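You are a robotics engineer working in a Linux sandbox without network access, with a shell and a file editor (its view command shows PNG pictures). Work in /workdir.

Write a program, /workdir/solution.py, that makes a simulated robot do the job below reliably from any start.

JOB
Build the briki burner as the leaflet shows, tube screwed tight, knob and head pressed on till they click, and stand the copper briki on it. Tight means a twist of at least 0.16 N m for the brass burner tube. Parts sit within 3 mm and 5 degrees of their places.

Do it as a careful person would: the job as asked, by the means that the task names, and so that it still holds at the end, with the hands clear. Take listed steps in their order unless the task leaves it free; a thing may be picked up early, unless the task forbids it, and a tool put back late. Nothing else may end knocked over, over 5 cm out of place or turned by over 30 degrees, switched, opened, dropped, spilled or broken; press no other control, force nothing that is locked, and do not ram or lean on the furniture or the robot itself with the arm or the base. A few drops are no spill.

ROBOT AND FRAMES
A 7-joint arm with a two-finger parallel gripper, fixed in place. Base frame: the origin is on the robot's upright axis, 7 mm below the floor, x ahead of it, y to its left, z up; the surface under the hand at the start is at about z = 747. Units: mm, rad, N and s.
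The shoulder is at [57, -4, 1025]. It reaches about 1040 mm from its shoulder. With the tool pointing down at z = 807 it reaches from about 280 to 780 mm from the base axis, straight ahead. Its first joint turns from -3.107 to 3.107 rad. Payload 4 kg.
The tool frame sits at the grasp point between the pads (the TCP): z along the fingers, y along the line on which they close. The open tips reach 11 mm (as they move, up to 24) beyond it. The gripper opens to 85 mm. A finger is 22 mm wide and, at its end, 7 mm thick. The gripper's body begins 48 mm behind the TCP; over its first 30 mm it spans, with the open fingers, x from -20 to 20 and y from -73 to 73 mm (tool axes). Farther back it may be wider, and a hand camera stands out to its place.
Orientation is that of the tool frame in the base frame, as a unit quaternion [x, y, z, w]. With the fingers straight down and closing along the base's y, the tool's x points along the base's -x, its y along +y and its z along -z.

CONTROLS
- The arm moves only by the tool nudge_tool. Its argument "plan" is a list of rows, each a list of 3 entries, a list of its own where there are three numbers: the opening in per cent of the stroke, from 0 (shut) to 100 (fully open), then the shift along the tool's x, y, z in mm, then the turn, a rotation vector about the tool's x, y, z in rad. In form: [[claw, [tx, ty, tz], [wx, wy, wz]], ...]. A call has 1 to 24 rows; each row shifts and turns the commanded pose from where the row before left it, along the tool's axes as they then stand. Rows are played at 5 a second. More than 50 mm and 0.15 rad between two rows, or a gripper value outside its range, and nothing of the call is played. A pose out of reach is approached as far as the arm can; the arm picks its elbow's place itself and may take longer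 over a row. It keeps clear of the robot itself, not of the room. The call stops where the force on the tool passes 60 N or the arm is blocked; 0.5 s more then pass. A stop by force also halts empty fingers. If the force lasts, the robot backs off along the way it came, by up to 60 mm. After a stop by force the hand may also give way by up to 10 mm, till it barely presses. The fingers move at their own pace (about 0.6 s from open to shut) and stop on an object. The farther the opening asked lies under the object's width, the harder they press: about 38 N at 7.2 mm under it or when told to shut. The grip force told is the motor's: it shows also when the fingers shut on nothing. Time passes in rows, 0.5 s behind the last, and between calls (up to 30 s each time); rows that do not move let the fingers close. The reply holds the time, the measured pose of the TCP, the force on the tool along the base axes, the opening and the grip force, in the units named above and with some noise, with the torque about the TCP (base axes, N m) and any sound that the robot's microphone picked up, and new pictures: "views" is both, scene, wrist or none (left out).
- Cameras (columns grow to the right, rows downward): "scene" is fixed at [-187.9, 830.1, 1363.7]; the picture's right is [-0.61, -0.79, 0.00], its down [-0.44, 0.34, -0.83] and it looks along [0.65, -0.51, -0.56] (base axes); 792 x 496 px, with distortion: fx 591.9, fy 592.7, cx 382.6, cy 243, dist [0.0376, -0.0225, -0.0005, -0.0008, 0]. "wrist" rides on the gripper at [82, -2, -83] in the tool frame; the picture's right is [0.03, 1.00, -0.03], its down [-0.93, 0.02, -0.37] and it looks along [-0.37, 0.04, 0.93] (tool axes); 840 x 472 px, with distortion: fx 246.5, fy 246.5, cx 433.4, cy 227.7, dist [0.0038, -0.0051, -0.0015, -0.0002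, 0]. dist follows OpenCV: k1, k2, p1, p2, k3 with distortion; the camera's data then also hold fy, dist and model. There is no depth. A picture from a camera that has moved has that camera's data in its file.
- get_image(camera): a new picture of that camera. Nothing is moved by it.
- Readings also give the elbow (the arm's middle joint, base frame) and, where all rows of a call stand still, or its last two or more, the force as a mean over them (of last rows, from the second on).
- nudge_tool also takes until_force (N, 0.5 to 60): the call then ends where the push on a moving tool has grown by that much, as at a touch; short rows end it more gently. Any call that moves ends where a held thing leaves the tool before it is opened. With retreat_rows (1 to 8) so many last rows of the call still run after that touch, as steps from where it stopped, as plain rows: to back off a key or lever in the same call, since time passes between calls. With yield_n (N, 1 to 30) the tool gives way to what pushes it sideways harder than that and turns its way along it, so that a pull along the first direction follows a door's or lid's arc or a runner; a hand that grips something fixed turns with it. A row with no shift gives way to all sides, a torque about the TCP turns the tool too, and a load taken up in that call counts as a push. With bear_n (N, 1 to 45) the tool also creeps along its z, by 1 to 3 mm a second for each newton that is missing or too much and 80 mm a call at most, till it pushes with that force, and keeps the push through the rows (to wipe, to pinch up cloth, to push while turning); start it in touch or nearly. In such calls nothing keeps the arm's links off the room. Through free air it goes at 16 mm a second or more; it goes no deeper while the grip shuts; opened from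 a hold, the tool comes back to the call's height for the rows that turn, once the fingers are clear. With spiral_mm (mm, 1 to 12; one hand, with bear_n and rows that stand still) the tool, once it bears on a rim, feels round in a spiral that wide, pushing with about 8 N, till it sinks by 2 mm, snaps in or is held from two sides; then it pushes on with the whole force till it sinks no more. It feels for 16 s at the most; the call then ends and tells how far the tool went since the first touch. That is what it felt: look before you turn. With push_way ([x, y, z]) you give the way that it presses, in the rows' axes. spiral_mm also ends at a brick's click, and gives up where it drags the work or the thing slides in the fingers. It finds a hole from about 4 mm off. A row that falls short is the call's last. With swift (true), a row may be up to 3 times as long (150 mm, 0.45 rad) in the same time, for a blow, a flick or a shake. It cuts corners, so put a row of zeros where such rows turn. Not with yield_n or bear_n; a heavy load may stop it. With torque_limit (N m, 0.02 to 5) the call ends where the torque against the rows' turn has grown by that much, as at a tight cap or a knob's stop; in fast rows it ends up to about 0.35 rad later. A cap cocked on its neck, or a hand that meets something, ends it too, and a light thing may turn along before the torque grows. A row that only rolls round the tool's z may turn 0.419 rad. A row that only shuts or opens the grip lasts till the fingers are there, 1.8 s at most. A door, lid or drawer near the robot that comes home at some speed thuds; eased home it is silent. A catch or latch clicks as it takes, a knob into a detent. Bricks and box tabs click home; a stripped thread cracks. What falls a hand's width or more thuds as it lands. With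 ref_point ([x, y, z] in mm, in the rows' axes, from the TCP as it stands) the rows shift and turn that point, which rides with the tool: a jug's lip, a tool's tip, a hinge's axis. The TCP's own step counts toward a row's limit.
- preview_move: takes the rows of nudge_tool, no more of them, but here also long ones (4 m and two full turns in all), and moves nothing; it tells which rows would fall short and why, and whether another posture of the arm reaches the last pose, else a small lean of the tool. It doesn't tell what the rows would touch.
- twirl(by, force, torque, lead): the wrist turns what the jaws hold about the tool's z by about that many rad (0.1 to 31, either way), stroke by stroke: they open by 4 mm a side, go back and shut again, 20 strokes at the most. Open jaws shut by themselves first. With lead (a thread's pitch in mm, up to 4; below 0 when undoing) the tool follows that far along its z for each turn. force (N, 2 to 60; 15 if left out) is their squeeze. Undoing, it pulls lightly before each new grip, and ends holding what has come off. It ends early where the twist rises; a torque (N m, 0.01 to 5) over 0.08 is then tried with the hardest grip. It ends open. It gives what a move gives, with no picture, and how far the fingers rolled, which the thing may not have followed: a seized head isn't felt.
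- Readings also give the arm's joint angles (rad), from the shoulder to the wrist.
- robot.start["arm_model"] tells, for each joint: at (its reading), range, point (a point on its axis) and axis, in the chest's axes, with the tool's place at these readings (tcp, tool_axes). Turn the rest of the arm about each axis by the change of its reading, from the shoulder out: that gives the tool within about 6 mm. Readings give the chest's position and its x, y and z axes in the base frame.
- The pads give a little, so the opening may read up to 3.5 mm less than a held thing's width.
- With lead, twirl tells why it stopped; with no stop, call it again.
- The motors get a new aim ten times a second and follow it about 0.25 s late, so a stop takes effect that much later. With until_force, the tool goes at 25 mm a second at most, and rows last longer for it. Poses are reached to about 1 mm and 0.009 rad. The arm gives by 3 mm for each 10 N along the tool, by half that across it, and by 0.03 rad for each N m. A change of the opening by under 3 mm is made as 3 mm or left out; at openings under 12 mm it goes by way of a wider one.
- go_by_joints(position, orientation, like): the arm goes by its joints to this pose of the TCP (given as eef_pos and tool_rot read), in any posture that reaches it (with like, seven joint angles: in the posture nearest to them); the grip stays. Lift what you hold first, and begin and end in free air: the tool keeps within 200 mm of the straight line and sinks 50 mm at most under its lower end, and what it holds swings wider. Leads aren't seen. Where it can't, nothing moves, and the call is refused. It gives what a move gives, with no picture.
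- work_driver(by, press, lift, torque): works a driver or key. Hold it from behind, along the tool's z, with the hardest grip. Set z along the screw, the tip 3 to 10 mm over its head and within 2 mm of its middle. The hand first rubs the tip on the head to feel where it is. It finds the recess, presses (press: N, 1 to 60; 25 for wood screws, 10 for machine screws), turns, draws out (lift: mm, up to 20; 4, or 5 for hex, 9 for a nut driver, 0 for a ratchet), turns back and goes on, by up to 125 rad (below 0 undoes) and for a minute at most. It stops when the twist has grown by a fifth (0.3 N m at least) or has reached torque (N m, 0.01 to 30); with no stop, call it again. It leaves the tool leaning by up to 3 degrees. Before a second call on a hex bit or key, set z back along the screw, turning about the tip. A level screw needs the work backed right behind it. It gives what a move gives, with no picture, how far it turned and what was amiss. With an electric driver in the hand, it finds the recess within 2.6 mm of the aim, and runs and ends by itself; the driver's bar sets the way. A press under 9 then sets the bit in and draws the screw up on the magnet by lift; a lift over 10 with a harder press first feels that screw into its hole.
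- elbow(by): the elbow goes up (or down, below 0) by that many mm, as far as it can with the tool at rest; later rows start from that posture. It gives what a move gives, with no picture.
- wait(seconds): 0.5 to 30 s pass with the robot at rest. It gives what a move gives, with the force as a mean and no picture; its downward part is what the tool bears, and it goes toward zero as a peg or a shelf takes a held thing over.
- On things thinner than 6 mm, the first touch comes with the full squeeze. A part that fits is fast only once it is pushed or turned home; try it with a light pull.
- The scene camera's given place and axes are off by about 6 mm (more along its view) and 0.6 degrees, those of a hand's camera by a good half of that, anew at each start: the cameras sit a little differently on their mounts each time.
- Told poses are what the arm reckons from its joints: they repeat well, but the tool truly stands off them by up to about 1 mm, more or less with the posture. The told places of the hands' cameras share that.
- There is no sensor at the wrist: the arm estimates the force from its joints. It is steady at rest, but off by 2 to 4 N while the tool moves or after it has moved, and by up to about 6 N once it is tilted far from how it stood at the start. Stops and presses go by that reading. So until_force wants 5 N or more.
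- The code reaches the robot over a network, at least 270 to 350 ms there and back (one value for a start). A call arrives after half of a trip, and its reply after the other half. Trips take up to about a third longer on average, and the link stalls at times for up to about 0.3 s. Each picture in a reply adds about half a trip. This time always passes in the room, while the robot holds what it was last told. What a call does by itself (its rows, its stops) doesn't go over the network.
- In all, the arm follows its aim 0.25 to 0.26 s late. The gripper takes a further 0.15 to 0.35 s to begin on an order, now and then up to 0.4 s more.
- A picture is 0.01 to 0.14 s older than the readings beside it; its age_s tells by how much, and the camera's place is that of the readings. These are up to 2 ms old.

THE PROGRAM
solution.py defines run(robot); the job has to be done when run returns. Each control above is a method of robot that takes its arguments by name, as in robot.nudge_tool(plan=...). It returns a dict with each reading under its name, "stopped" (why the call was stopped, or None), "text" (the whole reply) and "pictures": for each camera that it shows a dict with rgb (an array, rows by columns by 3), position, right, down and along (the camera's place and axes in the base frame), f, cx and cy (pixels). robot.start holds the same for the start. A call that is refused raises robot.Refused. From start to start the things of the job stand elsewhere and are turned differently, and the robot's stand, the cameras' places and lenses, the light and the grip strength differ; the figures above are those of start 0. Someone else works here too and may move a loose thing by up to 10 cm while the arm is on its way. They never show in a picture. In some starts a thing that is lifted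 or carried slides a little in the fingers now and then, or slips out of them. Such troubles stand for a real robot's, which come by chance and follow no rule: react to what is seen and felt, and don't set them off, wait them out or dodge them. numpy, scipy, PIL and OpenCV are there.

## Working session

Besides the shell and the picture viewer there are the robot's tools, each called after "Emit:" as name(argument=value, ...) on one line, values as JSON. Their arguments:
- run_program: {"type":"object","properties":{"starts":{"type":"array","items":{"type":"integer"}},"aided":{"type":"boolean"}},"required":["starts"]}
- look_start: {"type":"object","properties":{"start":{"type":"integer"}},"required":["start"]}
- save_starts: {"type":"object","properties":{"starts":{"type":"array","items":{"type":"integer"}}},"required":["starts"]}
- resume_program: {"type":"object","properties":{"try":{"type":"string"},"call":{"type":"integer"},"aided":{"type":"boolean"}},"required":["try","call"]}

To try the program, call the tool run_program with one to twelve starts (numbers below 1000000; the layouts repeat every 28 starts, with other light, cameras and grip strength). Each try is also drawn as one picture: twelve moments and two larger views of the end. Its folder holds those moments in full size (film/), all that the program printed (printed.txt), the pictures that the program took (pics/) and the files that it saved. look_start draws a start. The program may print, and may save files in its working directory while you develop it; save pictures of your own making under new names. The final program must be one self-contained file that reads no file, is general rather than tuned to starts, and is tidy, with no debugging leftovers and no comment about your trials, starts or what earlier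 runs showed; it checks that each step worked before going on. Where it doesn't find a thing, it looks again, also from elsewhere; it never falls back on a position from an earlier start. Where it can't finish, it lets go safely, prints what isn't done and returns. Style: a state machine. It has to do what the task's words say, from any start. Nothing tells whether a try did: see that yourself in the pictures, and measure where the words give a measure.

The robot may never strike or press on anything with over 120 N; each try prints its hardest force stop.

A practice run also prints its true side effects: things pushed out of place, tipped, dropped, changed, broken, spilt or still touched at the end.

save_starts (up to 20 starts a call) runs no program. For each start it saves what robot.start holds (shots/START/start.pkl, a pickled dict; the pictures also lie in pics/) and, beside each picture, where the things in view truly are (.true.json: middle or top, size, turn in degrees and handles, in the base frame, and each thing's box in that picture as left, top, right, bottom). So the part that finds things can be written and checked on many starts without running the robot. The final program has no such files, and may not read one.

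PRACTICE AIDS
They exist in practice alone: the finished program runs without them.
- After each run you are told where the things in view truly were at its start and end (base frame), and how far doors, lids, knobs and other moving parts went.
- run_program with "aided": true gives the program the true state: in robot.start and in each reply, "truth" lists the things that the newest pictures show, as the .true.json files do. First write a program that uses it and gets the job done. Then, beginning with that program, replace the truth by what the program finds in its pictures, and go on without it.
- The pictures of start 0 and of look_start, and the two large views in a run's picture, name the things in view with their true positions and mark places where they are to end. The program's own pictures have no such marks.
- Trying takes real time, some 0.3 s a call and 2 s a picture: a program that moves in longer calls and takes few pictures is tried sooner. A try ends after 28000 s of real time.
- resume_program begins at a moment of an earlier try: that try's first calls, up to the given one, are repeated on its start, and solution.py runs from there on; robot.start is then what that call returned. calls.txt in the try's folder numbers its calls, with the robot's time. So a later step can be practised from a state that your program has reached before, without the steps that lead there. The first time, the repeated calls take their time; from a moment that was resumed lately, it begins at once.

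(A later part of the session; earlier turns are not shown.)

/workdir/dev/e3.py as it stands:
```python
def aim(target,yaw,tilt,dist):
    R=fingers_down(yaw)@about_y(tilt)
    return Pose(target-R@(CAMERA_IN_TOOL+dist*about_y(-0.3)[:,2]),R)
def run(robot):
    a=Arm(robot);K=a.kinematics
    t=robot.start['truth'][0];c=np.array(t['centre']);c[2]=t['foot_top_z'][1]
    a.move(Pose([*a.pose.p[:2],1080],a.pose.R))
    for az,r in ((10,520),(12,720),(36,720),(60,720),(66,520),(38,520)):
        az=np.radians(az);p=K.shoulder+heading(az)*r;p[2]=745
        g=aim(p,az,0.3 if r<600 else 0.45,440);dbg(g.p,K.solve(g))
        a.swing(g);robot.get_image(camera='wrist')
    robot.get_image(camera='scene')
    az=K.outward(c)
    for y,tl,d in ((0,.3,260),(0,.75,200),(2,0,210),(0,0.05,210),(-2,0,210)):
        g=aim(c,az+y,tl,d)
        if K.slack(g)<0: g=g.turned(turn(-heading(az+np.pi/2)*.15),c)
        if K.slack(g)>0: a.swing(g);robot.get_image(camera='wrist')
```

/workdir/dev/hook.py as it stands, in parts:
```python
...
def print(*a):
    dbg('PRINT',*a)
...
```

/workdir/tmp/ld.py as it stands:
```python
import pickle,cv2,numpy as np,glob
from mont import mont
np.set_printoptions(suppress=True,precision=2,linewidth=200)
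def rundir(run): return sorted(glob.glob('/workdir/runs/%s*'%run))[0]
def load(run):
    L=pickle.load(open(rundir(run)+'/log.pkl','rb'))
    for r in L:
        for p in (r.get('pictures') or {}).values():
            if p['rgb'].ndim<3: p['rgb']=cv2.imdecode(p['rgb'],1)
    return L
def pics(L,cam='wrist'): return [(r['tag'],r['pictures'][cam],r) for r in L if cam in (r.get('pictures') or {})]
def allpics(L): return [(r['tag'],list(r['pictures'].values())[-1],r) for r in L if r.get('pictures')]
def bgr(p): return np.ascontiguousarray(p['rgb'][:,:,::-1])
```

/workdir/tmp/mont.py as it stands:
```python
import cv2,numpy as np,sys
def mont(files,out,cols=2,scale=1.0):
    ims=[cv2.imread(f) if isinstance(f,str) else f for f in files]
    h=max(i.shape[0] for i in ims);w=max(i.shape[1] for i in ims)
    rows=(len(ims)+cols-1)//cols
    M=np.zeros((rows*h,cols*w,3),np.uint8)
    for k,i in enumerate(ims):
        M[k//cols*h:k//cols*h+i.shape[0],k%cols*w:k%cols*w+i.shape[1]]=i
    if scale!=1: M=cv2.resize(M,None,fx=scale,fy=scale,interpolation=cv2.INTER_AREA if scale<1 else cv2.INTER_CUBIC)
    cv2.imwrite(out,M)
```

Emit:
run_program(starts=[29,30,35,37,39,43,45,47,20,21,24,27], aided=true)

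```text
start 29: the program ran to its end; ended at 47 s after 22 calls; force stops 0; side effects: none; picture: runs/008_start29/film.png
truly, at the start (base frame, mm): blue burner tank middle [495.0, 357.0, 768.0], turned -21.0 degrees; steel wind shield middle [461.0, 621.0, 742.0], turned -132.0 degrees; black pot support middle [640.0, 158.0, 784.0], turned -9.0 degrees; black pot support middle [645.0, 194.0, 784.0], turned -9.0 degrees; black pot support middle [651.0, 231.0, 784.0], turned -9.0 degrees; copper briki middle [847.0, 307.0, 783.0], turned -98.0 degrees; black valve knob middle [495.0, 522.0, 744.0], turned -3.0 degrees; brass burner tube middle [610.0, 431.0, 746.0], turned -96.0 degrees; brass burner head middle [536.0, 200.0, 744.0], turned -139.0 degrees; pepper mill middle [365.0, 496.0, 825.0], turned 101.0 degrees; small parts block middle [660.0, 192.0, 747.0], turned -9.0 degrees
truly, at the end (base frame, mm): blue burner tank middle [495.0, 357.0, 768.0], turned -21.0 degrees; steel wind shield middle [461.0, 621.0, 742.0], turned -132.0 degrees; black pot support middle [640.0, 158.0, 784.0], turned -9.0 degrees; black pot support middle [645.0, 194.0, 784.0], turned -9.0 degrees; black pot support middle [651.0, 231.0, 784.0], turned -9.0 degrees; copper briki middle [847.0, 307.0, 783.0], turned -98.0 degrees; black valve knob middle [495.0, 522.0, 744.0], turned -3.0 degrees; brass burner tube middle [610.0, 431.0, 746.0], turned -96.0 degrees; brass burner head middle [536.0, 200.0, 744.0], turned -139.0 degrees; pepper mill middle [365.0, 496.0, 825.0], turned 101.0 degrees; small parts block middle [660.0, 192.0, 747.0], turned -9.0 degrees; blue trough lid middle [347.0, 646.0, 750.0], turned 48.0 degrees; briki burner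 leaflet middle [845.0, 626.0, 871.0], turned -41.0 degrees

start 30: the program ran to its end; ended at 46 s after 22 calls; force stops 0; side effects: none; picture: runs/008_start30/film.png
truly, at the start (base frame, mm): blue burner tank middle [579.0, 355.0, 775.0], turned -37.0 degrees; steel wind shield middle [407.0, 479.0, 748.0], turned 59.0 degrees; black pot support middle [554.0, 181.0, 791.0], turned -59.0 degrees; black pot support middle [587.0, 201.0, 791.0], turned -59.0 degrees; black pot support middle [620.0, 220.0, 791.0], turned -59.0 degrees; copper briki middle [730.0, 119.0, 790.0], turned -145.0 degrees; black valve knob middle [671.0, 412.0, 750.0], turned 73.0 degrees; brass burner tube middle [479.0, 280.0, 752.0], turned -141.0 degrees; brass burner head middle [537.0, 74.0, 750.0], turned -81.0 degrees; tumbler middle [350.0, 334.0, 786.0], turned 144.0 degrees; brass thumb nut middle [191.0, 541.0, 750.0], turned -85.0 degrees; blue trough lid middle [371.0, 574.0, 755.0], turned 40.0 degrees
truly, at the end (base frame, mm): blue burner tank middle [579.0, 355.0, 775.0], turned -37.0 degrees; steel wind shield middle [407.0, 479.0, 748.0], turned 59.0 degrees; black pot support middle [554.0, 181.0, 791.0], turned -59.0 degrees; black pot support middle [587.0, 201.0, 791.0], turned -59.0 degrees; black pot support middle [620.0, 220.0, 791.0], turned -59.0 degrees; copper briki middle [730.0, 119.0, 790.0], turned -145.0 degrees; black valve knob middle [671.0, 412.0, 750.0], turned 73.0 degrees; brass burner tube middle [479.0, 280.0, 752.0], turned -141.0 degrees; brass burner head middle [537.0, 74.0, 750.0], turned -81.0 degrees; small parts block middle [595.0, 187.0, 753.0], turned -59.0 degrees; tumbler middle [350.0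, 334.0, 786.0], turned 144.0 degrees; briki burner leaflet middle [777.0, 557.0, 877.0], turned -47.0 degrees; blue trough lid middle [371.0, 574.0, 755.0], turned 40.0 degrees; batter sieve middle [324.0, 629.0, 752.0], turned 40.0 degrees; tumbler middle [957.0, 206.0, 786.0], turned 81.0 degrees

start 35: the program ran to its end; ended at 48 s after 22 calls; force stops 0; side effects: none; picture: runs/008_start35/film.png
truly, at the start (base frame, mm): blue burner tank middle [442.0, 230.0, 768.0], turned 152.0 degrees; steel wind shield middle [381.0, 528.0, 740.0], turned 61.0 degrees; black pot support middle [647.0, 271.0, 786.0], turned -103.0 degrees; black pot support middle [687.0, 261.0, 786.0], turned -103.0 degrees; black pot support middle [727.0, 252.0, 786.0], turned -103.0 degrees; copper briki middle [584.0, 60.0, 785.0], turned -177.0 degrees; black valve knob middle [492.0, 485.0, 742.0], turned -62.0 degrees; brass burner tube middle [562.0, 338.0, 745.0], turned -50.0 degrees; brass burner head middle [279.0, 339.0, 742.0], turned 5.0 degrees; blue trough lid middle [319.0, 591.0, 747.0], turned 40.0 degrees; batter sieve middle [272.0, 646.0, 742.0], turned 40.0 degrees; batter trough middle [218.0, 695.0, 753.0], turned 40.0 degrees; brass thumb nut middle [77.0, 606.0, 741.0], turned -25.0 degrees
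truly, at the end (base frame, mm): blue burner tank middle [442.0, 230.0, 768.0], turned 152.0 degrees; steel wind shield middle [381.0, 528.0, 740.0], turned 61.0 degrees; black pot support middle [647.0, 271.0, 786.0], turned -103.0 degrees; black pot support middle [687.0, 261.0, 786.0], turned -103.0 degrees; black pot support middle [727.0, 252.0, 786.0], turned -103.0 degrees; copper briki middle [584.0, 60.0, 785.0], turned -177.0 degrees; black valve knob middle [492.0, 485.0, 742.0], turned -62.0 degrees; brass burner tube middle [562.0, 338.0, 745.0], turned -50.0 degrees; brass burner head middle [279.0, 339.0, 742.0], turned 5.0 degrees; small parts block middle [683.0, 245.0, 745.0], turned -103.0 degrees; blue trough lid middle [319.0, 591.0, 747.0], turned 40.0 degrees; briki burner leaflet middle [790.0, 512.0, 860.0], turned -49.0 degrees

start 37: the program ran to its end; ended at 49 s after 22 calls; force stops 0; side effects: none; picture: runs/008_start37/film.png
truly, at the start (base frame, mm): blue burner tank middle [470.0, 186.0, 783.0], turned 122.0 degrees; steel wind shield middle [290.0, 342.0, 757.0], turned -96.0 degrees; black pot support middle [610.0, 144.0, 799.0], turned -54.0 degrees; black pot support middle [641.0, 167.0, 799.0], turned -54.0 degrees; black pot support middle [672.0, 189.0, 799.0], turned -54.0 degrees; copper briki middle [790.0, 78.0, 798.0], turned 37.0 degrees; black valve knob middle [354.0, 430.0, 758.0], turned -11.0 degrees; brass burner tube middle [602.0, 327.0, 761.0], turned 128.0 degrees; brass burner head middle [486.0, 372.0, 758.0], turned -143.0 degrees; brass thumb nut middle [125.0, 471.0, 758.0], turned -8.0 degrees; blue trough lid middle [341.0, 546.0, 764.0], turned 23.0 degrees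; batter sieve middle [244.0, 596.0, 760.0], turned 46.0 degrees; batter trough middle [185.0, 639.0, 773.0], turned 46.0 degrees; brass thumb nut middle [35.0, 504.0, 758.0], turned -23.0 degrees
truly, at the end (base frame, mm): blue burner tank middle [470.0, 186.0, 783.0], turned 122.0 degrees; steel wind shield middle [290.0, 342.0, 757.0], turned -96.0 degrees; black pot support middle [610.0, 144.0, 799.0], turned -54.0 degrees; black pot support middle [641.0, 167.0, 799.0], turned -54.0 degrees; black pot support middle [672.0, 189.0, 799.0], turned -54.0 degrees; copper briki middle [790.0, 78.0, 798.0], turned 37.0 degrees; black valve knob middle [354.0, 430.0, 758.0], turned -11.0 degrees; brass burner tube middle [602.0, 327.0, 761.0], turned 128.0 degrees; brass burner head middle [486.0, 372.0, 758.0], turned -143.0 degrees; small parts block middle [650.0, 154.0, 761.0], turned -54.0 degrees; briki burner leaflet middle [792.0, 378.0, 880.0], turned -43.0 degrees; blue trough lid middle [341.0, 546.0, 764.0], turned 23.0 degrees

start 39: the program ran to its end; ended at 47 s after 22 calls; force stops 0; side effects: none; picture: runs/008_start39/film.png
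truly, at the start (base frame, mm): blue burner tank middle [643.0, 294.0, 768.0], turned -53.0 degrees; steel wind shield middle [524.0, 490.0, 741.0], turned -157.0 degrees; black pot support middle [622.0, 28.0, 785.0], turned -77.0 degrees; black pot support middle [661.0, 37.0, 785.0], turned -77.0 degrees; black pot support middle [700.0, 46.0, 785.0], turned -77.0 degrees; copper briki middle [793.0, 89.0, 784.0], turned 132.0 degrees; black valve knob middle [549.0, 234.0, 742.0], turned 22.0 degrees; brass burner tube middle [836.0, 218.0, 745.0], turned 134.0 degrees; brass burner head middle [574.0, 181.0, 742.0], turned -44.0 degrees; blue trough lid middle [376.0, 497.0, 748.0], turned 49.0 degrees; brass thumb nut middle [202.0, 510.0, 742.0], turned -49.0 degrees; batter sieve middle [353.0, 602.0, 743.0], turned 39.0 degrees
truly, at the end (base frame, mm): blue burner tank middle [643.0, 294.0, 768.0], turned -53.0 degrees; steel wind shield middle [524.0, 490.0, 741.0], turned -157.0 degrees; black pot support middle [622.0, 28.0, 785.0], turned -77.0 degrees; black pot support middle [661.0, 37.0, 785.0], turned -77.0 degrees; black pot support middle [700.0, 46.0, 785.0], turned -77.0 degrees; copper briki middle [793.0, 89.0, 784.0], turned 132.0 degrees; black valve knob middle [549.0, 234.0, 742.0], turned 22.0 degrees; brass burner tube middle [836.0, 218.0, 745.0], turned 134.0 degrees; brass burner head middle [574.0, 181.0, 742.0], turned -44.0 degrees; briki burner leaflet middle [827.0, 501.0, 868.0], turned -42.0 degrees; small parts block middle [665.0, 21.0, 746.0], turned -77.0 degrees; blue trough lid middle [376.0, 497.0, 748.0], turned 49.0 degrees; pepper mill middle [1045.0, 204.0, 823.0], turned -68.0 degrees; batter sieve middle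 [353.0, 602.0, 743.0], turned 39.0 degrees

start 43: the program ran to its end; ended at 47 s after 22 calls; force stops 0; side effects: none; picture: runs/008_start43/film.png
truly, at the start (base frame, mm): blue burner tank middle [517.0, 441.0, 769.0], turned 98.0 degrees; steel wind shield middle [442.0, 584.0, 741.0], turned -141.0 degrees; black pot support middle [559.0, 150.0, 787.0], turned -25.0 degrees; black pot support middle [576.0, 187.0, 787.0], turned -25.0 degrees; black pot support middle [593.0, 224.0, 787.0], turned -25.0 degrees; copper briki middle [720.0, 296.0, 786.0], turned 55.0 degrees; black valve knob middle [413.0, 296.0, 743.0], turned 156.0 degrees; brass burner tube middle [356.0, 464.0, 745.0], turned 30.0 degrees; brass burner head middle [621.0, 327.0, 743.0], turned -150.0 degrees; small parts block middle [591.0, 180.0, 746.0], turned -25.0 degrees; blue trough lid middle [357.0, 651.0, 748.0], turned 35.0 degrees; brass thumb nut middle [171.0, 622.0, 742.0], turned -58.0 degrees
truly, at the end (base frame, mm): blue burner tank middle [517.0, 441.0, 769.0], turned 98.0 degrees; steel wind shield middle [442.0, 584.0, 741.0], turned -141.0 degrees; black pot support middle [559.0, 150.0, 787.0], turned -25.0 degrees; black pot support middle [576.0, 187.0, 787.0], turned -25.0 degrees; black pot support middle [593.0, 224.0, 787.0], turned -25.0 degrees; copper briki middle [720.0, 296.0, 786.0], turned 55.0 degrees; black valve knob middle [413.0, 296.0, 743.0], turned 156.0 degrees; brass burner tube middle [356.0, 464.0, 745.0], turned 30.0 degrees; brass burner head middle [621.0, 327.0, 743.0], turned -150.0 degrees; blue trough lid middle [357.0, 651.0, 748.0], turned 35.0 degrees; small parts block middle [591.0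, 180.0, 746.0], turned -25.0 degrees; batter sieve middle [350.0, 737.0, 744.0], turned 37.0 degrees; briki burner leaflet middle [881.0, 483.0, 869.0], turned -59.0 degrees; brass thumb nut middle [171.0, 622.0, 742.0], turned -58.0 degrees; batter trough middle [271.0, 772.0, 757.0], turned 39.0 degrees

start 45: the program ran to its end; ended at 50 s after 22 calls; force stops 0; side effects: none; picture: runs/008_start45/film.png
truly, at the start (base frame, mm): blue burner tank middle [557.0, 324.0, 783.0], turned -48.0 degrees; steel wind shield middle [366.0, 391.0, 755.0], turned -169.0 degrees; black pot support middle [672.0, 135.0, 801.0], turned -32.0 degrees; black pot support middle [693.0, 170.0, 801.0], turned -32.0 degrees; black pot support middle [715.0, 205.0, 801.0], turned -32.0 degrees; copper briki middle [809.0, 285.0, 800.0], turned -19.0 degrees; black valve knob middle [558.0, 561.0, 757.0], turned 148.0 degrees; brass burner tube middle [461.0, 477.0, 760.0], turned -44.0 degrees; brass burner head middle [533.0, 179.0, 757.0], turned -109.0 degrees
truly, at the end (base frame, mm): blue burner tank middle [557.0, 324.0, 783.0], turned -48.0 degrees; steel wind shield middle [366.0, 391.0, 755.0], turned -169.0 degrees; black pot support middle [672.0, 135.0, 801.0], turned -32.0 degrees; black pot support middle [693.0, 170.0, 801.0], turned -32.0 degrees; black pot support middle [715.0, 205.0, 801.0], turned -32.0 degrees; copper briki middle [809.0, 285.0, 800.0], turned -19.0 degrees; black valve knob middle [558.0, 561.0, 757.0], turned 148.0 degrees; brass burner tube middle [461.0, 477.0, 760.0], turned -44.0 degrees; brass burner head middle [533.0, 179.0, 757.0], turned -109.0 degrees; small parts block middle [708.0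, 162.0, 760.0], turned -32.0 degrees; blue trough lid middle [387.0, 584.0, 762.0], turned 38.0 degrees; tumbler middle [810.0, 83.0, 793.0], turned -111.0 degrees; briki burner leaflet middle [907.0, 529.0, 873.0], turned -42.0 degrees; batter sieve middle [348.0, 664.0, 758.0], turned 45.0 degrees; kitchen roll middle [531.0, 761.0, 862.0], turned 108.0 degrees

start 47: the program ran to its end; ended at 46 s after 22 calls; force stops 0; side effects: none; picture: runs/008_start47/film.png
truly, at the start (base frame, mm): blue burner tank middle [422.0, 443.0, 776.0], turned -85.0 degrees; steel wind shield middle [418.0, 766.0, 749.0], turned 93.0 degrees; black pot support middle [548.0, 335.0, 793.0], turned -76.0 degrees; black pot support middle [586.0, 345.0, 793.0], turned -76.0 degrees; black pot support middle [624.0, 355.0, 793.0], turned -76.0 degrees; copper briki middle [604.0, 516.0, 792.0], turned -52.0 degrees; black valve knob middle [270.0, 516.0, 750.0], turned 77.0 degrees; brass burner tube middle [500.0, 617.0, 753.0], turned 49.0 degrees; brass burner head middle [348.0, 568.0, 750.0], turned -175.0 degrees; brass thumb nut middle [62.0, 692.0, 751.0], turned -21.0 degrees
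truly, at the end (base frame, mm): blue burner tank middle [422.0, 443.0, 776.0], turned -85.0 degrees; steel wind shield middle [418.0, 766.0, 749.0], turned 93.0 degrees; black pot support middle [548.0, 335.0, 793.0], turned -76.0 degrees; black pot support middle [586.0, 345.0, 793.0], turned -76.0 degrees; black pot support middle [624.0, 355.0, 793.0], turned -76.0 degrees; copper briki middle [604.0, 516.0, 792.0], turned -52.0 degrees; black valve knob middle [270.0, 516.0, 750.0], turned 77.0 degrees; brass burner tube middle [500.0, 617.0, 753.0], turned 49.0 degrees; brass burner head middle [348.0, 568.0, 750.0], turned -175.0 degrees; small parts block middle [590.0, 330.0, 754.0], turned -76.0 degrees; blue trough lid middle [300.0, 730.0, 756.0], turned 89.0 degrees; tumbler middle [752.0, 377.0, 787.0], turned 172.0 degrees; briki burner leaflet middle [706.0, 785.0, 881.0], turned -45.0 degrees; batter sieve middle [195.0, 800.0, 752.0], turned 48.0 degrees

start 20: the program ran to its end; ended at 46 s after 22 calls; force stops 0; side effects: none; picture: runs/008_start20/film.png
truly, at the start (base frame, mm): blue burner tank middle [562.0, 449.0, 772.0], turned -68.0 degrees; steel wind shield middle [432.0, 557.0, 743.0], turned 59.0 degrees; black pot support middle [494.0, 170.0, 790.0], turned -34.0 degrees; black pot support middle [518.0, 205.0, 790.0], turned -34.0 degrees; black pot support middle [542.0, 240.0, 790.0], turned -34.0 degrees; copper briki middle [724.0, 313.0, 789.0], turned -31.0 degrees; black valve knob middle [499.0, 315.0, 744.0], turned -101.0 degrees; brass burner tube middle [368.0, 678.0, 747.0], turned 71.0 degrees; brass burner head middle [292.0, 348.0, 744.0], turned -83.0 degrees; pepper mill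 middle [276.0, 496.0, 824.0], turned -173.0 degrees; brass thumb nut middle [70.0, 550.0, 743.0], turned -41.0 degrees; brass thumb nut middle [-11.0, 585.0, 743.0], turned -72.0 degrees; blue trough lid middle [251.0, 644.0, 749.0], turned 48.0 degrees; batter trough middle [110.0, 729.0, 758.0], turned 52.0 degrees; batter sieve middle [188.0, 699.0, 744.0], turned 55.0 degrees; brass nozzle middle [-96.0, 722.0, 764.0], turned -61.0 degrees
truly, at the end (base frame, mm): blue burner tank middle [562.0, 449.0, 772.0], turned -68.0 degrees; steel wind shield middle [432.0, 557.0, 743.0], turned 59.0 degrees; black pot support middle [494.0, 170.0, 790.0], turned -34.0 degrees; black pot support middle [518.0, 205.0, 790.0], turned -34.0 degrees; black pot support middle [542.0, 240.0, 790.0], turned -34.0 degrees; copper briki middle [724.0, 313.0, 789.0], turned -31.0 degrees; black valve knob middle [499.0, 315.0, 744.0], turned -101.0 degrees; brass burner tube middle [368.0, 678.0, 747.0], turned 71.0 degrees; brass burner head middle [292.0, 348.0, 744.0], turned -83.0 degrees; briki burner leaflet middle [729.0, 591.0, 858.0], turned -39.0 degrees; pepper mill middle [276.0, 496.0, 824.0], turned -173.0 degrees; small parts block middle [532.0, 195.0, 748.0], turned -34.0 degrees; tumbler middle [656.0, 119.0, 780.0], turned 69.0 degrees; blue trough lid middle [251.0, 644.0, 749.0], turned 48.0 degrees; kitchen roll middle [424.0, 881.0, 849.0], turned -39.0 degrees

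start 21: the program ran to its end; ended at 47 s after 22 calls; force stops 0; side effects: none; picture: runs/008_start21/film.png
truly, at the start (base frame, mm): blue burner tank middle [542.0, 403.0, 771.0], turned 61.0 degrees; steel wind shield middle [431.0, 263.0, 742.0], turned 116.0 degrees; black pot support middle [445.0, 160.0, 790.0], turned -46.0 degrees; black pot support middle [475.0, 190.0, 790.0], turned -46.0 degrees; black pot support middle [506.0, 219.0, 790.0], turned -46.0 degrees; copper briki middle [665.0, 254.0, 788.0], turned 113.0 degrees; black valve knob middle [349.0, 368.0, 743.0], turned -22.0 degrees; brass burner tube middle [330.0, 542.0, 746.0], turned -39.0 degrees; brass burner head middle [427.0, 558.0, 743.0], turned 134.0 degrees; tumbler middle [200.0, 500.0, 779.0], turned 0.0 degrees; brass thumb nut middle [45.0, 674.0, 743.0], turned -73.0 degrees; brass thumb nut middle [13.0, 719.0, 743.0], turned -81.0 degrees; batter sieve middle [240.0, 717.0, 743.0], turned 45.0 degrees; batter trough middle [191.0, 776.0, 755.0], turned 41.0 degrees; blue trough lid middle [347.0, 657.0, 748.0], turned 17.0 degrees
truly, at the end (base frame, mm): blue burner tank middle [542.0, 403.0, 771.0], turned 61.0 degrees; steel wind shield middle [431.0, 263.0, 742.0], turned 116.0 degrees; black pot support middle [445.0, 160.0, 790.0], turned -46.0 degrees; black pot support middle [475.0, 190.0, 790.0], turned -46.0 degrees; black pot support middle [506.0, 219.0, 790.0], turned -46.0 degrees; copper briki middle [665.0, 254.0, 788.0], turned 113.0 degrees; black valve knob middle [349.0, 368.0, 743.0], turned -22.0 degrees; brass burner tube middle [330.0, 542.0, 746.0], turned -39.0 degrees; brass burner head middle [427.0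, 558.0, 743.0], turned 134.0 degrees; briki burner leaflet middle [739.0, 586.0, 865.0], turned -48.0 degrees; small parts block middle [487.0, 177.0, 747.0], turned -46.0 degrees; blue trough lid middle [347.0, 657.0, 748.0], turned 17.0 degrees; tumbler middle [200.0, 500.0, 779.0], turned 0.0 degrees; pepper mill middle [893.0, 295.0, 823.0], turned -49.0 degrees

start 24: the program ran to its end; ended at 48 s after 22 calls; force stops 0; side effects: none; picture: runs/008_start24/film.png
truly, at the start (base frame, mm): blue burner tank middle [556.0, 372.0, 775.0], turned 40.0 degrees; steel wind shield middle [434.0, 188.0, 747.0], turned -64.0 degrees; black pot support middle [748.0, 183.0, 793.0], turned 47.0 degrees; black pot support middle [718.0, 211.0, 793.0], turned 47.0 degrees; black pot support middle [688.0, 239.0, 793.0], turned 47.0 degrees; copper briki middle [616.0, 96.0, 792.0], turned 22.0 degrees; black valve knob middle [540.0, 134.0, 748.0], turned -133.0 degrees; brass burner tube middle [380.0, 464.0, 751.0], turned 40.0 degrees; brass burner head middle [295.0, 290.0, 748.0], turned -78.0 degrees; pepper mill middle [696.0, 2.0, 828.0], turned 94.0 degrees; green coffee pack middle [583.0, -419.0, 758.0], turned -78.0 degrees
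truly, at the end (base frame, mm): blue burner tank middle [556.0, 372.0, 775.0], turned 40.0 degrees; steel wind shield middle [434.0, 188.0, 747.0], turned -64.0 degrees; black pot support middle [748.0, 183.0, 793.0], turned 47.0 degrees; black pot support middle [718.0, 211.0, 793.0], turned 47.0 degrees; black pot support middle [688.0, 239.0, 793.0], turned 47.0 degrees; copper briki middle [616.0, 96.0, 792.0], turned 22.0 degrees; black valve knob middle [540.0, 134.0, 748.0], turned -133.0 degrees; brass burner tube middle [380.0, 464.0, 751.0], turned 40.0 degrees; brass burner head middle [295.0, 290.0, 748.0], turned -78.0 degrees; briki burner leaflet middle [771.0, 508.0, 873.0], turned -37.0 degrees; small parts block middle [729.0, 224.0, 752.0], turned 47.0 degrees; blue trough lid middle [281.0, 531.0, 753.0], turned 43.0 degrees; batter sieve middle [241.0, 605.0, 750.0], turned 49.0 degrees; pepper mill middle [696.0, 2.0, 828.0], turned 94.0 degrees

start 27: the program ran to its end; ended at 49 s after 22 calls; force stops 0; side effects: none; picture: runs/008_start27/film.png
truly, at the start (base frame, mm): blue burner tank middle [424.0, 436.0, 775.0], turned -27.0 degrees; steel wind shield middle [365.0, 594.0, 749.0], turned -33.0 degrees; black pot support middle [703.0, 321.0, 791.0], turned 48.0 degrees; black pot support middle [675.0, 347.0, 791.0], turned 48.0 degrees; black pot support middle [647.0, 372.0, 791.0], turned 48.0 degrees; copper briki middle [548.0, 296.0, 791.0], turned 58.0 degrees; black valve knob middle [188.0, 444.0, 750.0], turned -123.0 degrees; brass burner tube middle [228.0, 497.0, 753.0], turned -157.0 degrees; brass burner head middle [284.0, 291.0, 750.0], turned -25.0 degrees; pepper mill middle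 [375.0, 237.0, 831.0], turned 164.0 degrees
truly, at the end (base frame, mm): blue burner tank middle [424.0, 436.0, 775.0], turned -27.0 degrees; steel wind shield middle [365.0, 594.0, 749.0], turned -33.0 degrees; black pot support middle [675.0, 347.0, 791.0], turned 48.0 degrees; black pot support middle [647.0, 372.0, 791.0], turned 48.0 degrees; copper briki middle [548.0, 296.0, 791.0], turned 58.0 degrees; black valve knob middle [188.0, 444.0, 750.0], turned -123.0 degrees; brass burner tube middle [228.0, 497.0, 753.0], turned -157.0 degrees; brass burner head middle [284.0, 291.0, 750.0], turned -25.0 degrees; pepper mill middle [375.0, 237.0, 831.0], turned 164.0 degrees; briki burner leaflet middle [652.0, 634.0, 877.0], turned -46.0 degrees; small parts block middle [685.0, 358.0, 754.0], turned 48.0 degrees; blue trough lid middle [176.0, 690.0, 756.0], turned 55.0 degrees
```

```bash
cd /workdir/tmp; python3 -c "
from ld import *
ims=[]
for st,i in ((30,6),(45,2),(47,3),(20,1),(21,5),(39,2),(29,4),(27,1)):
    L=load('008_start%d'%st);P=pics(L);ims.append(bgr(P[i][1]))
    if st==20: print({t['name']:t['size'] for r in L for t in r.get('truth',[]) if 'roll' in t['name'] or 'leaf' in t['name']})
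mont(ims,'a.jpg',2)
"
```

```text
{'briki burner leaflet': [392.0, 180.0, 247.0], 'kitchen roll': [112.0, 112.0, 230.0]}
```

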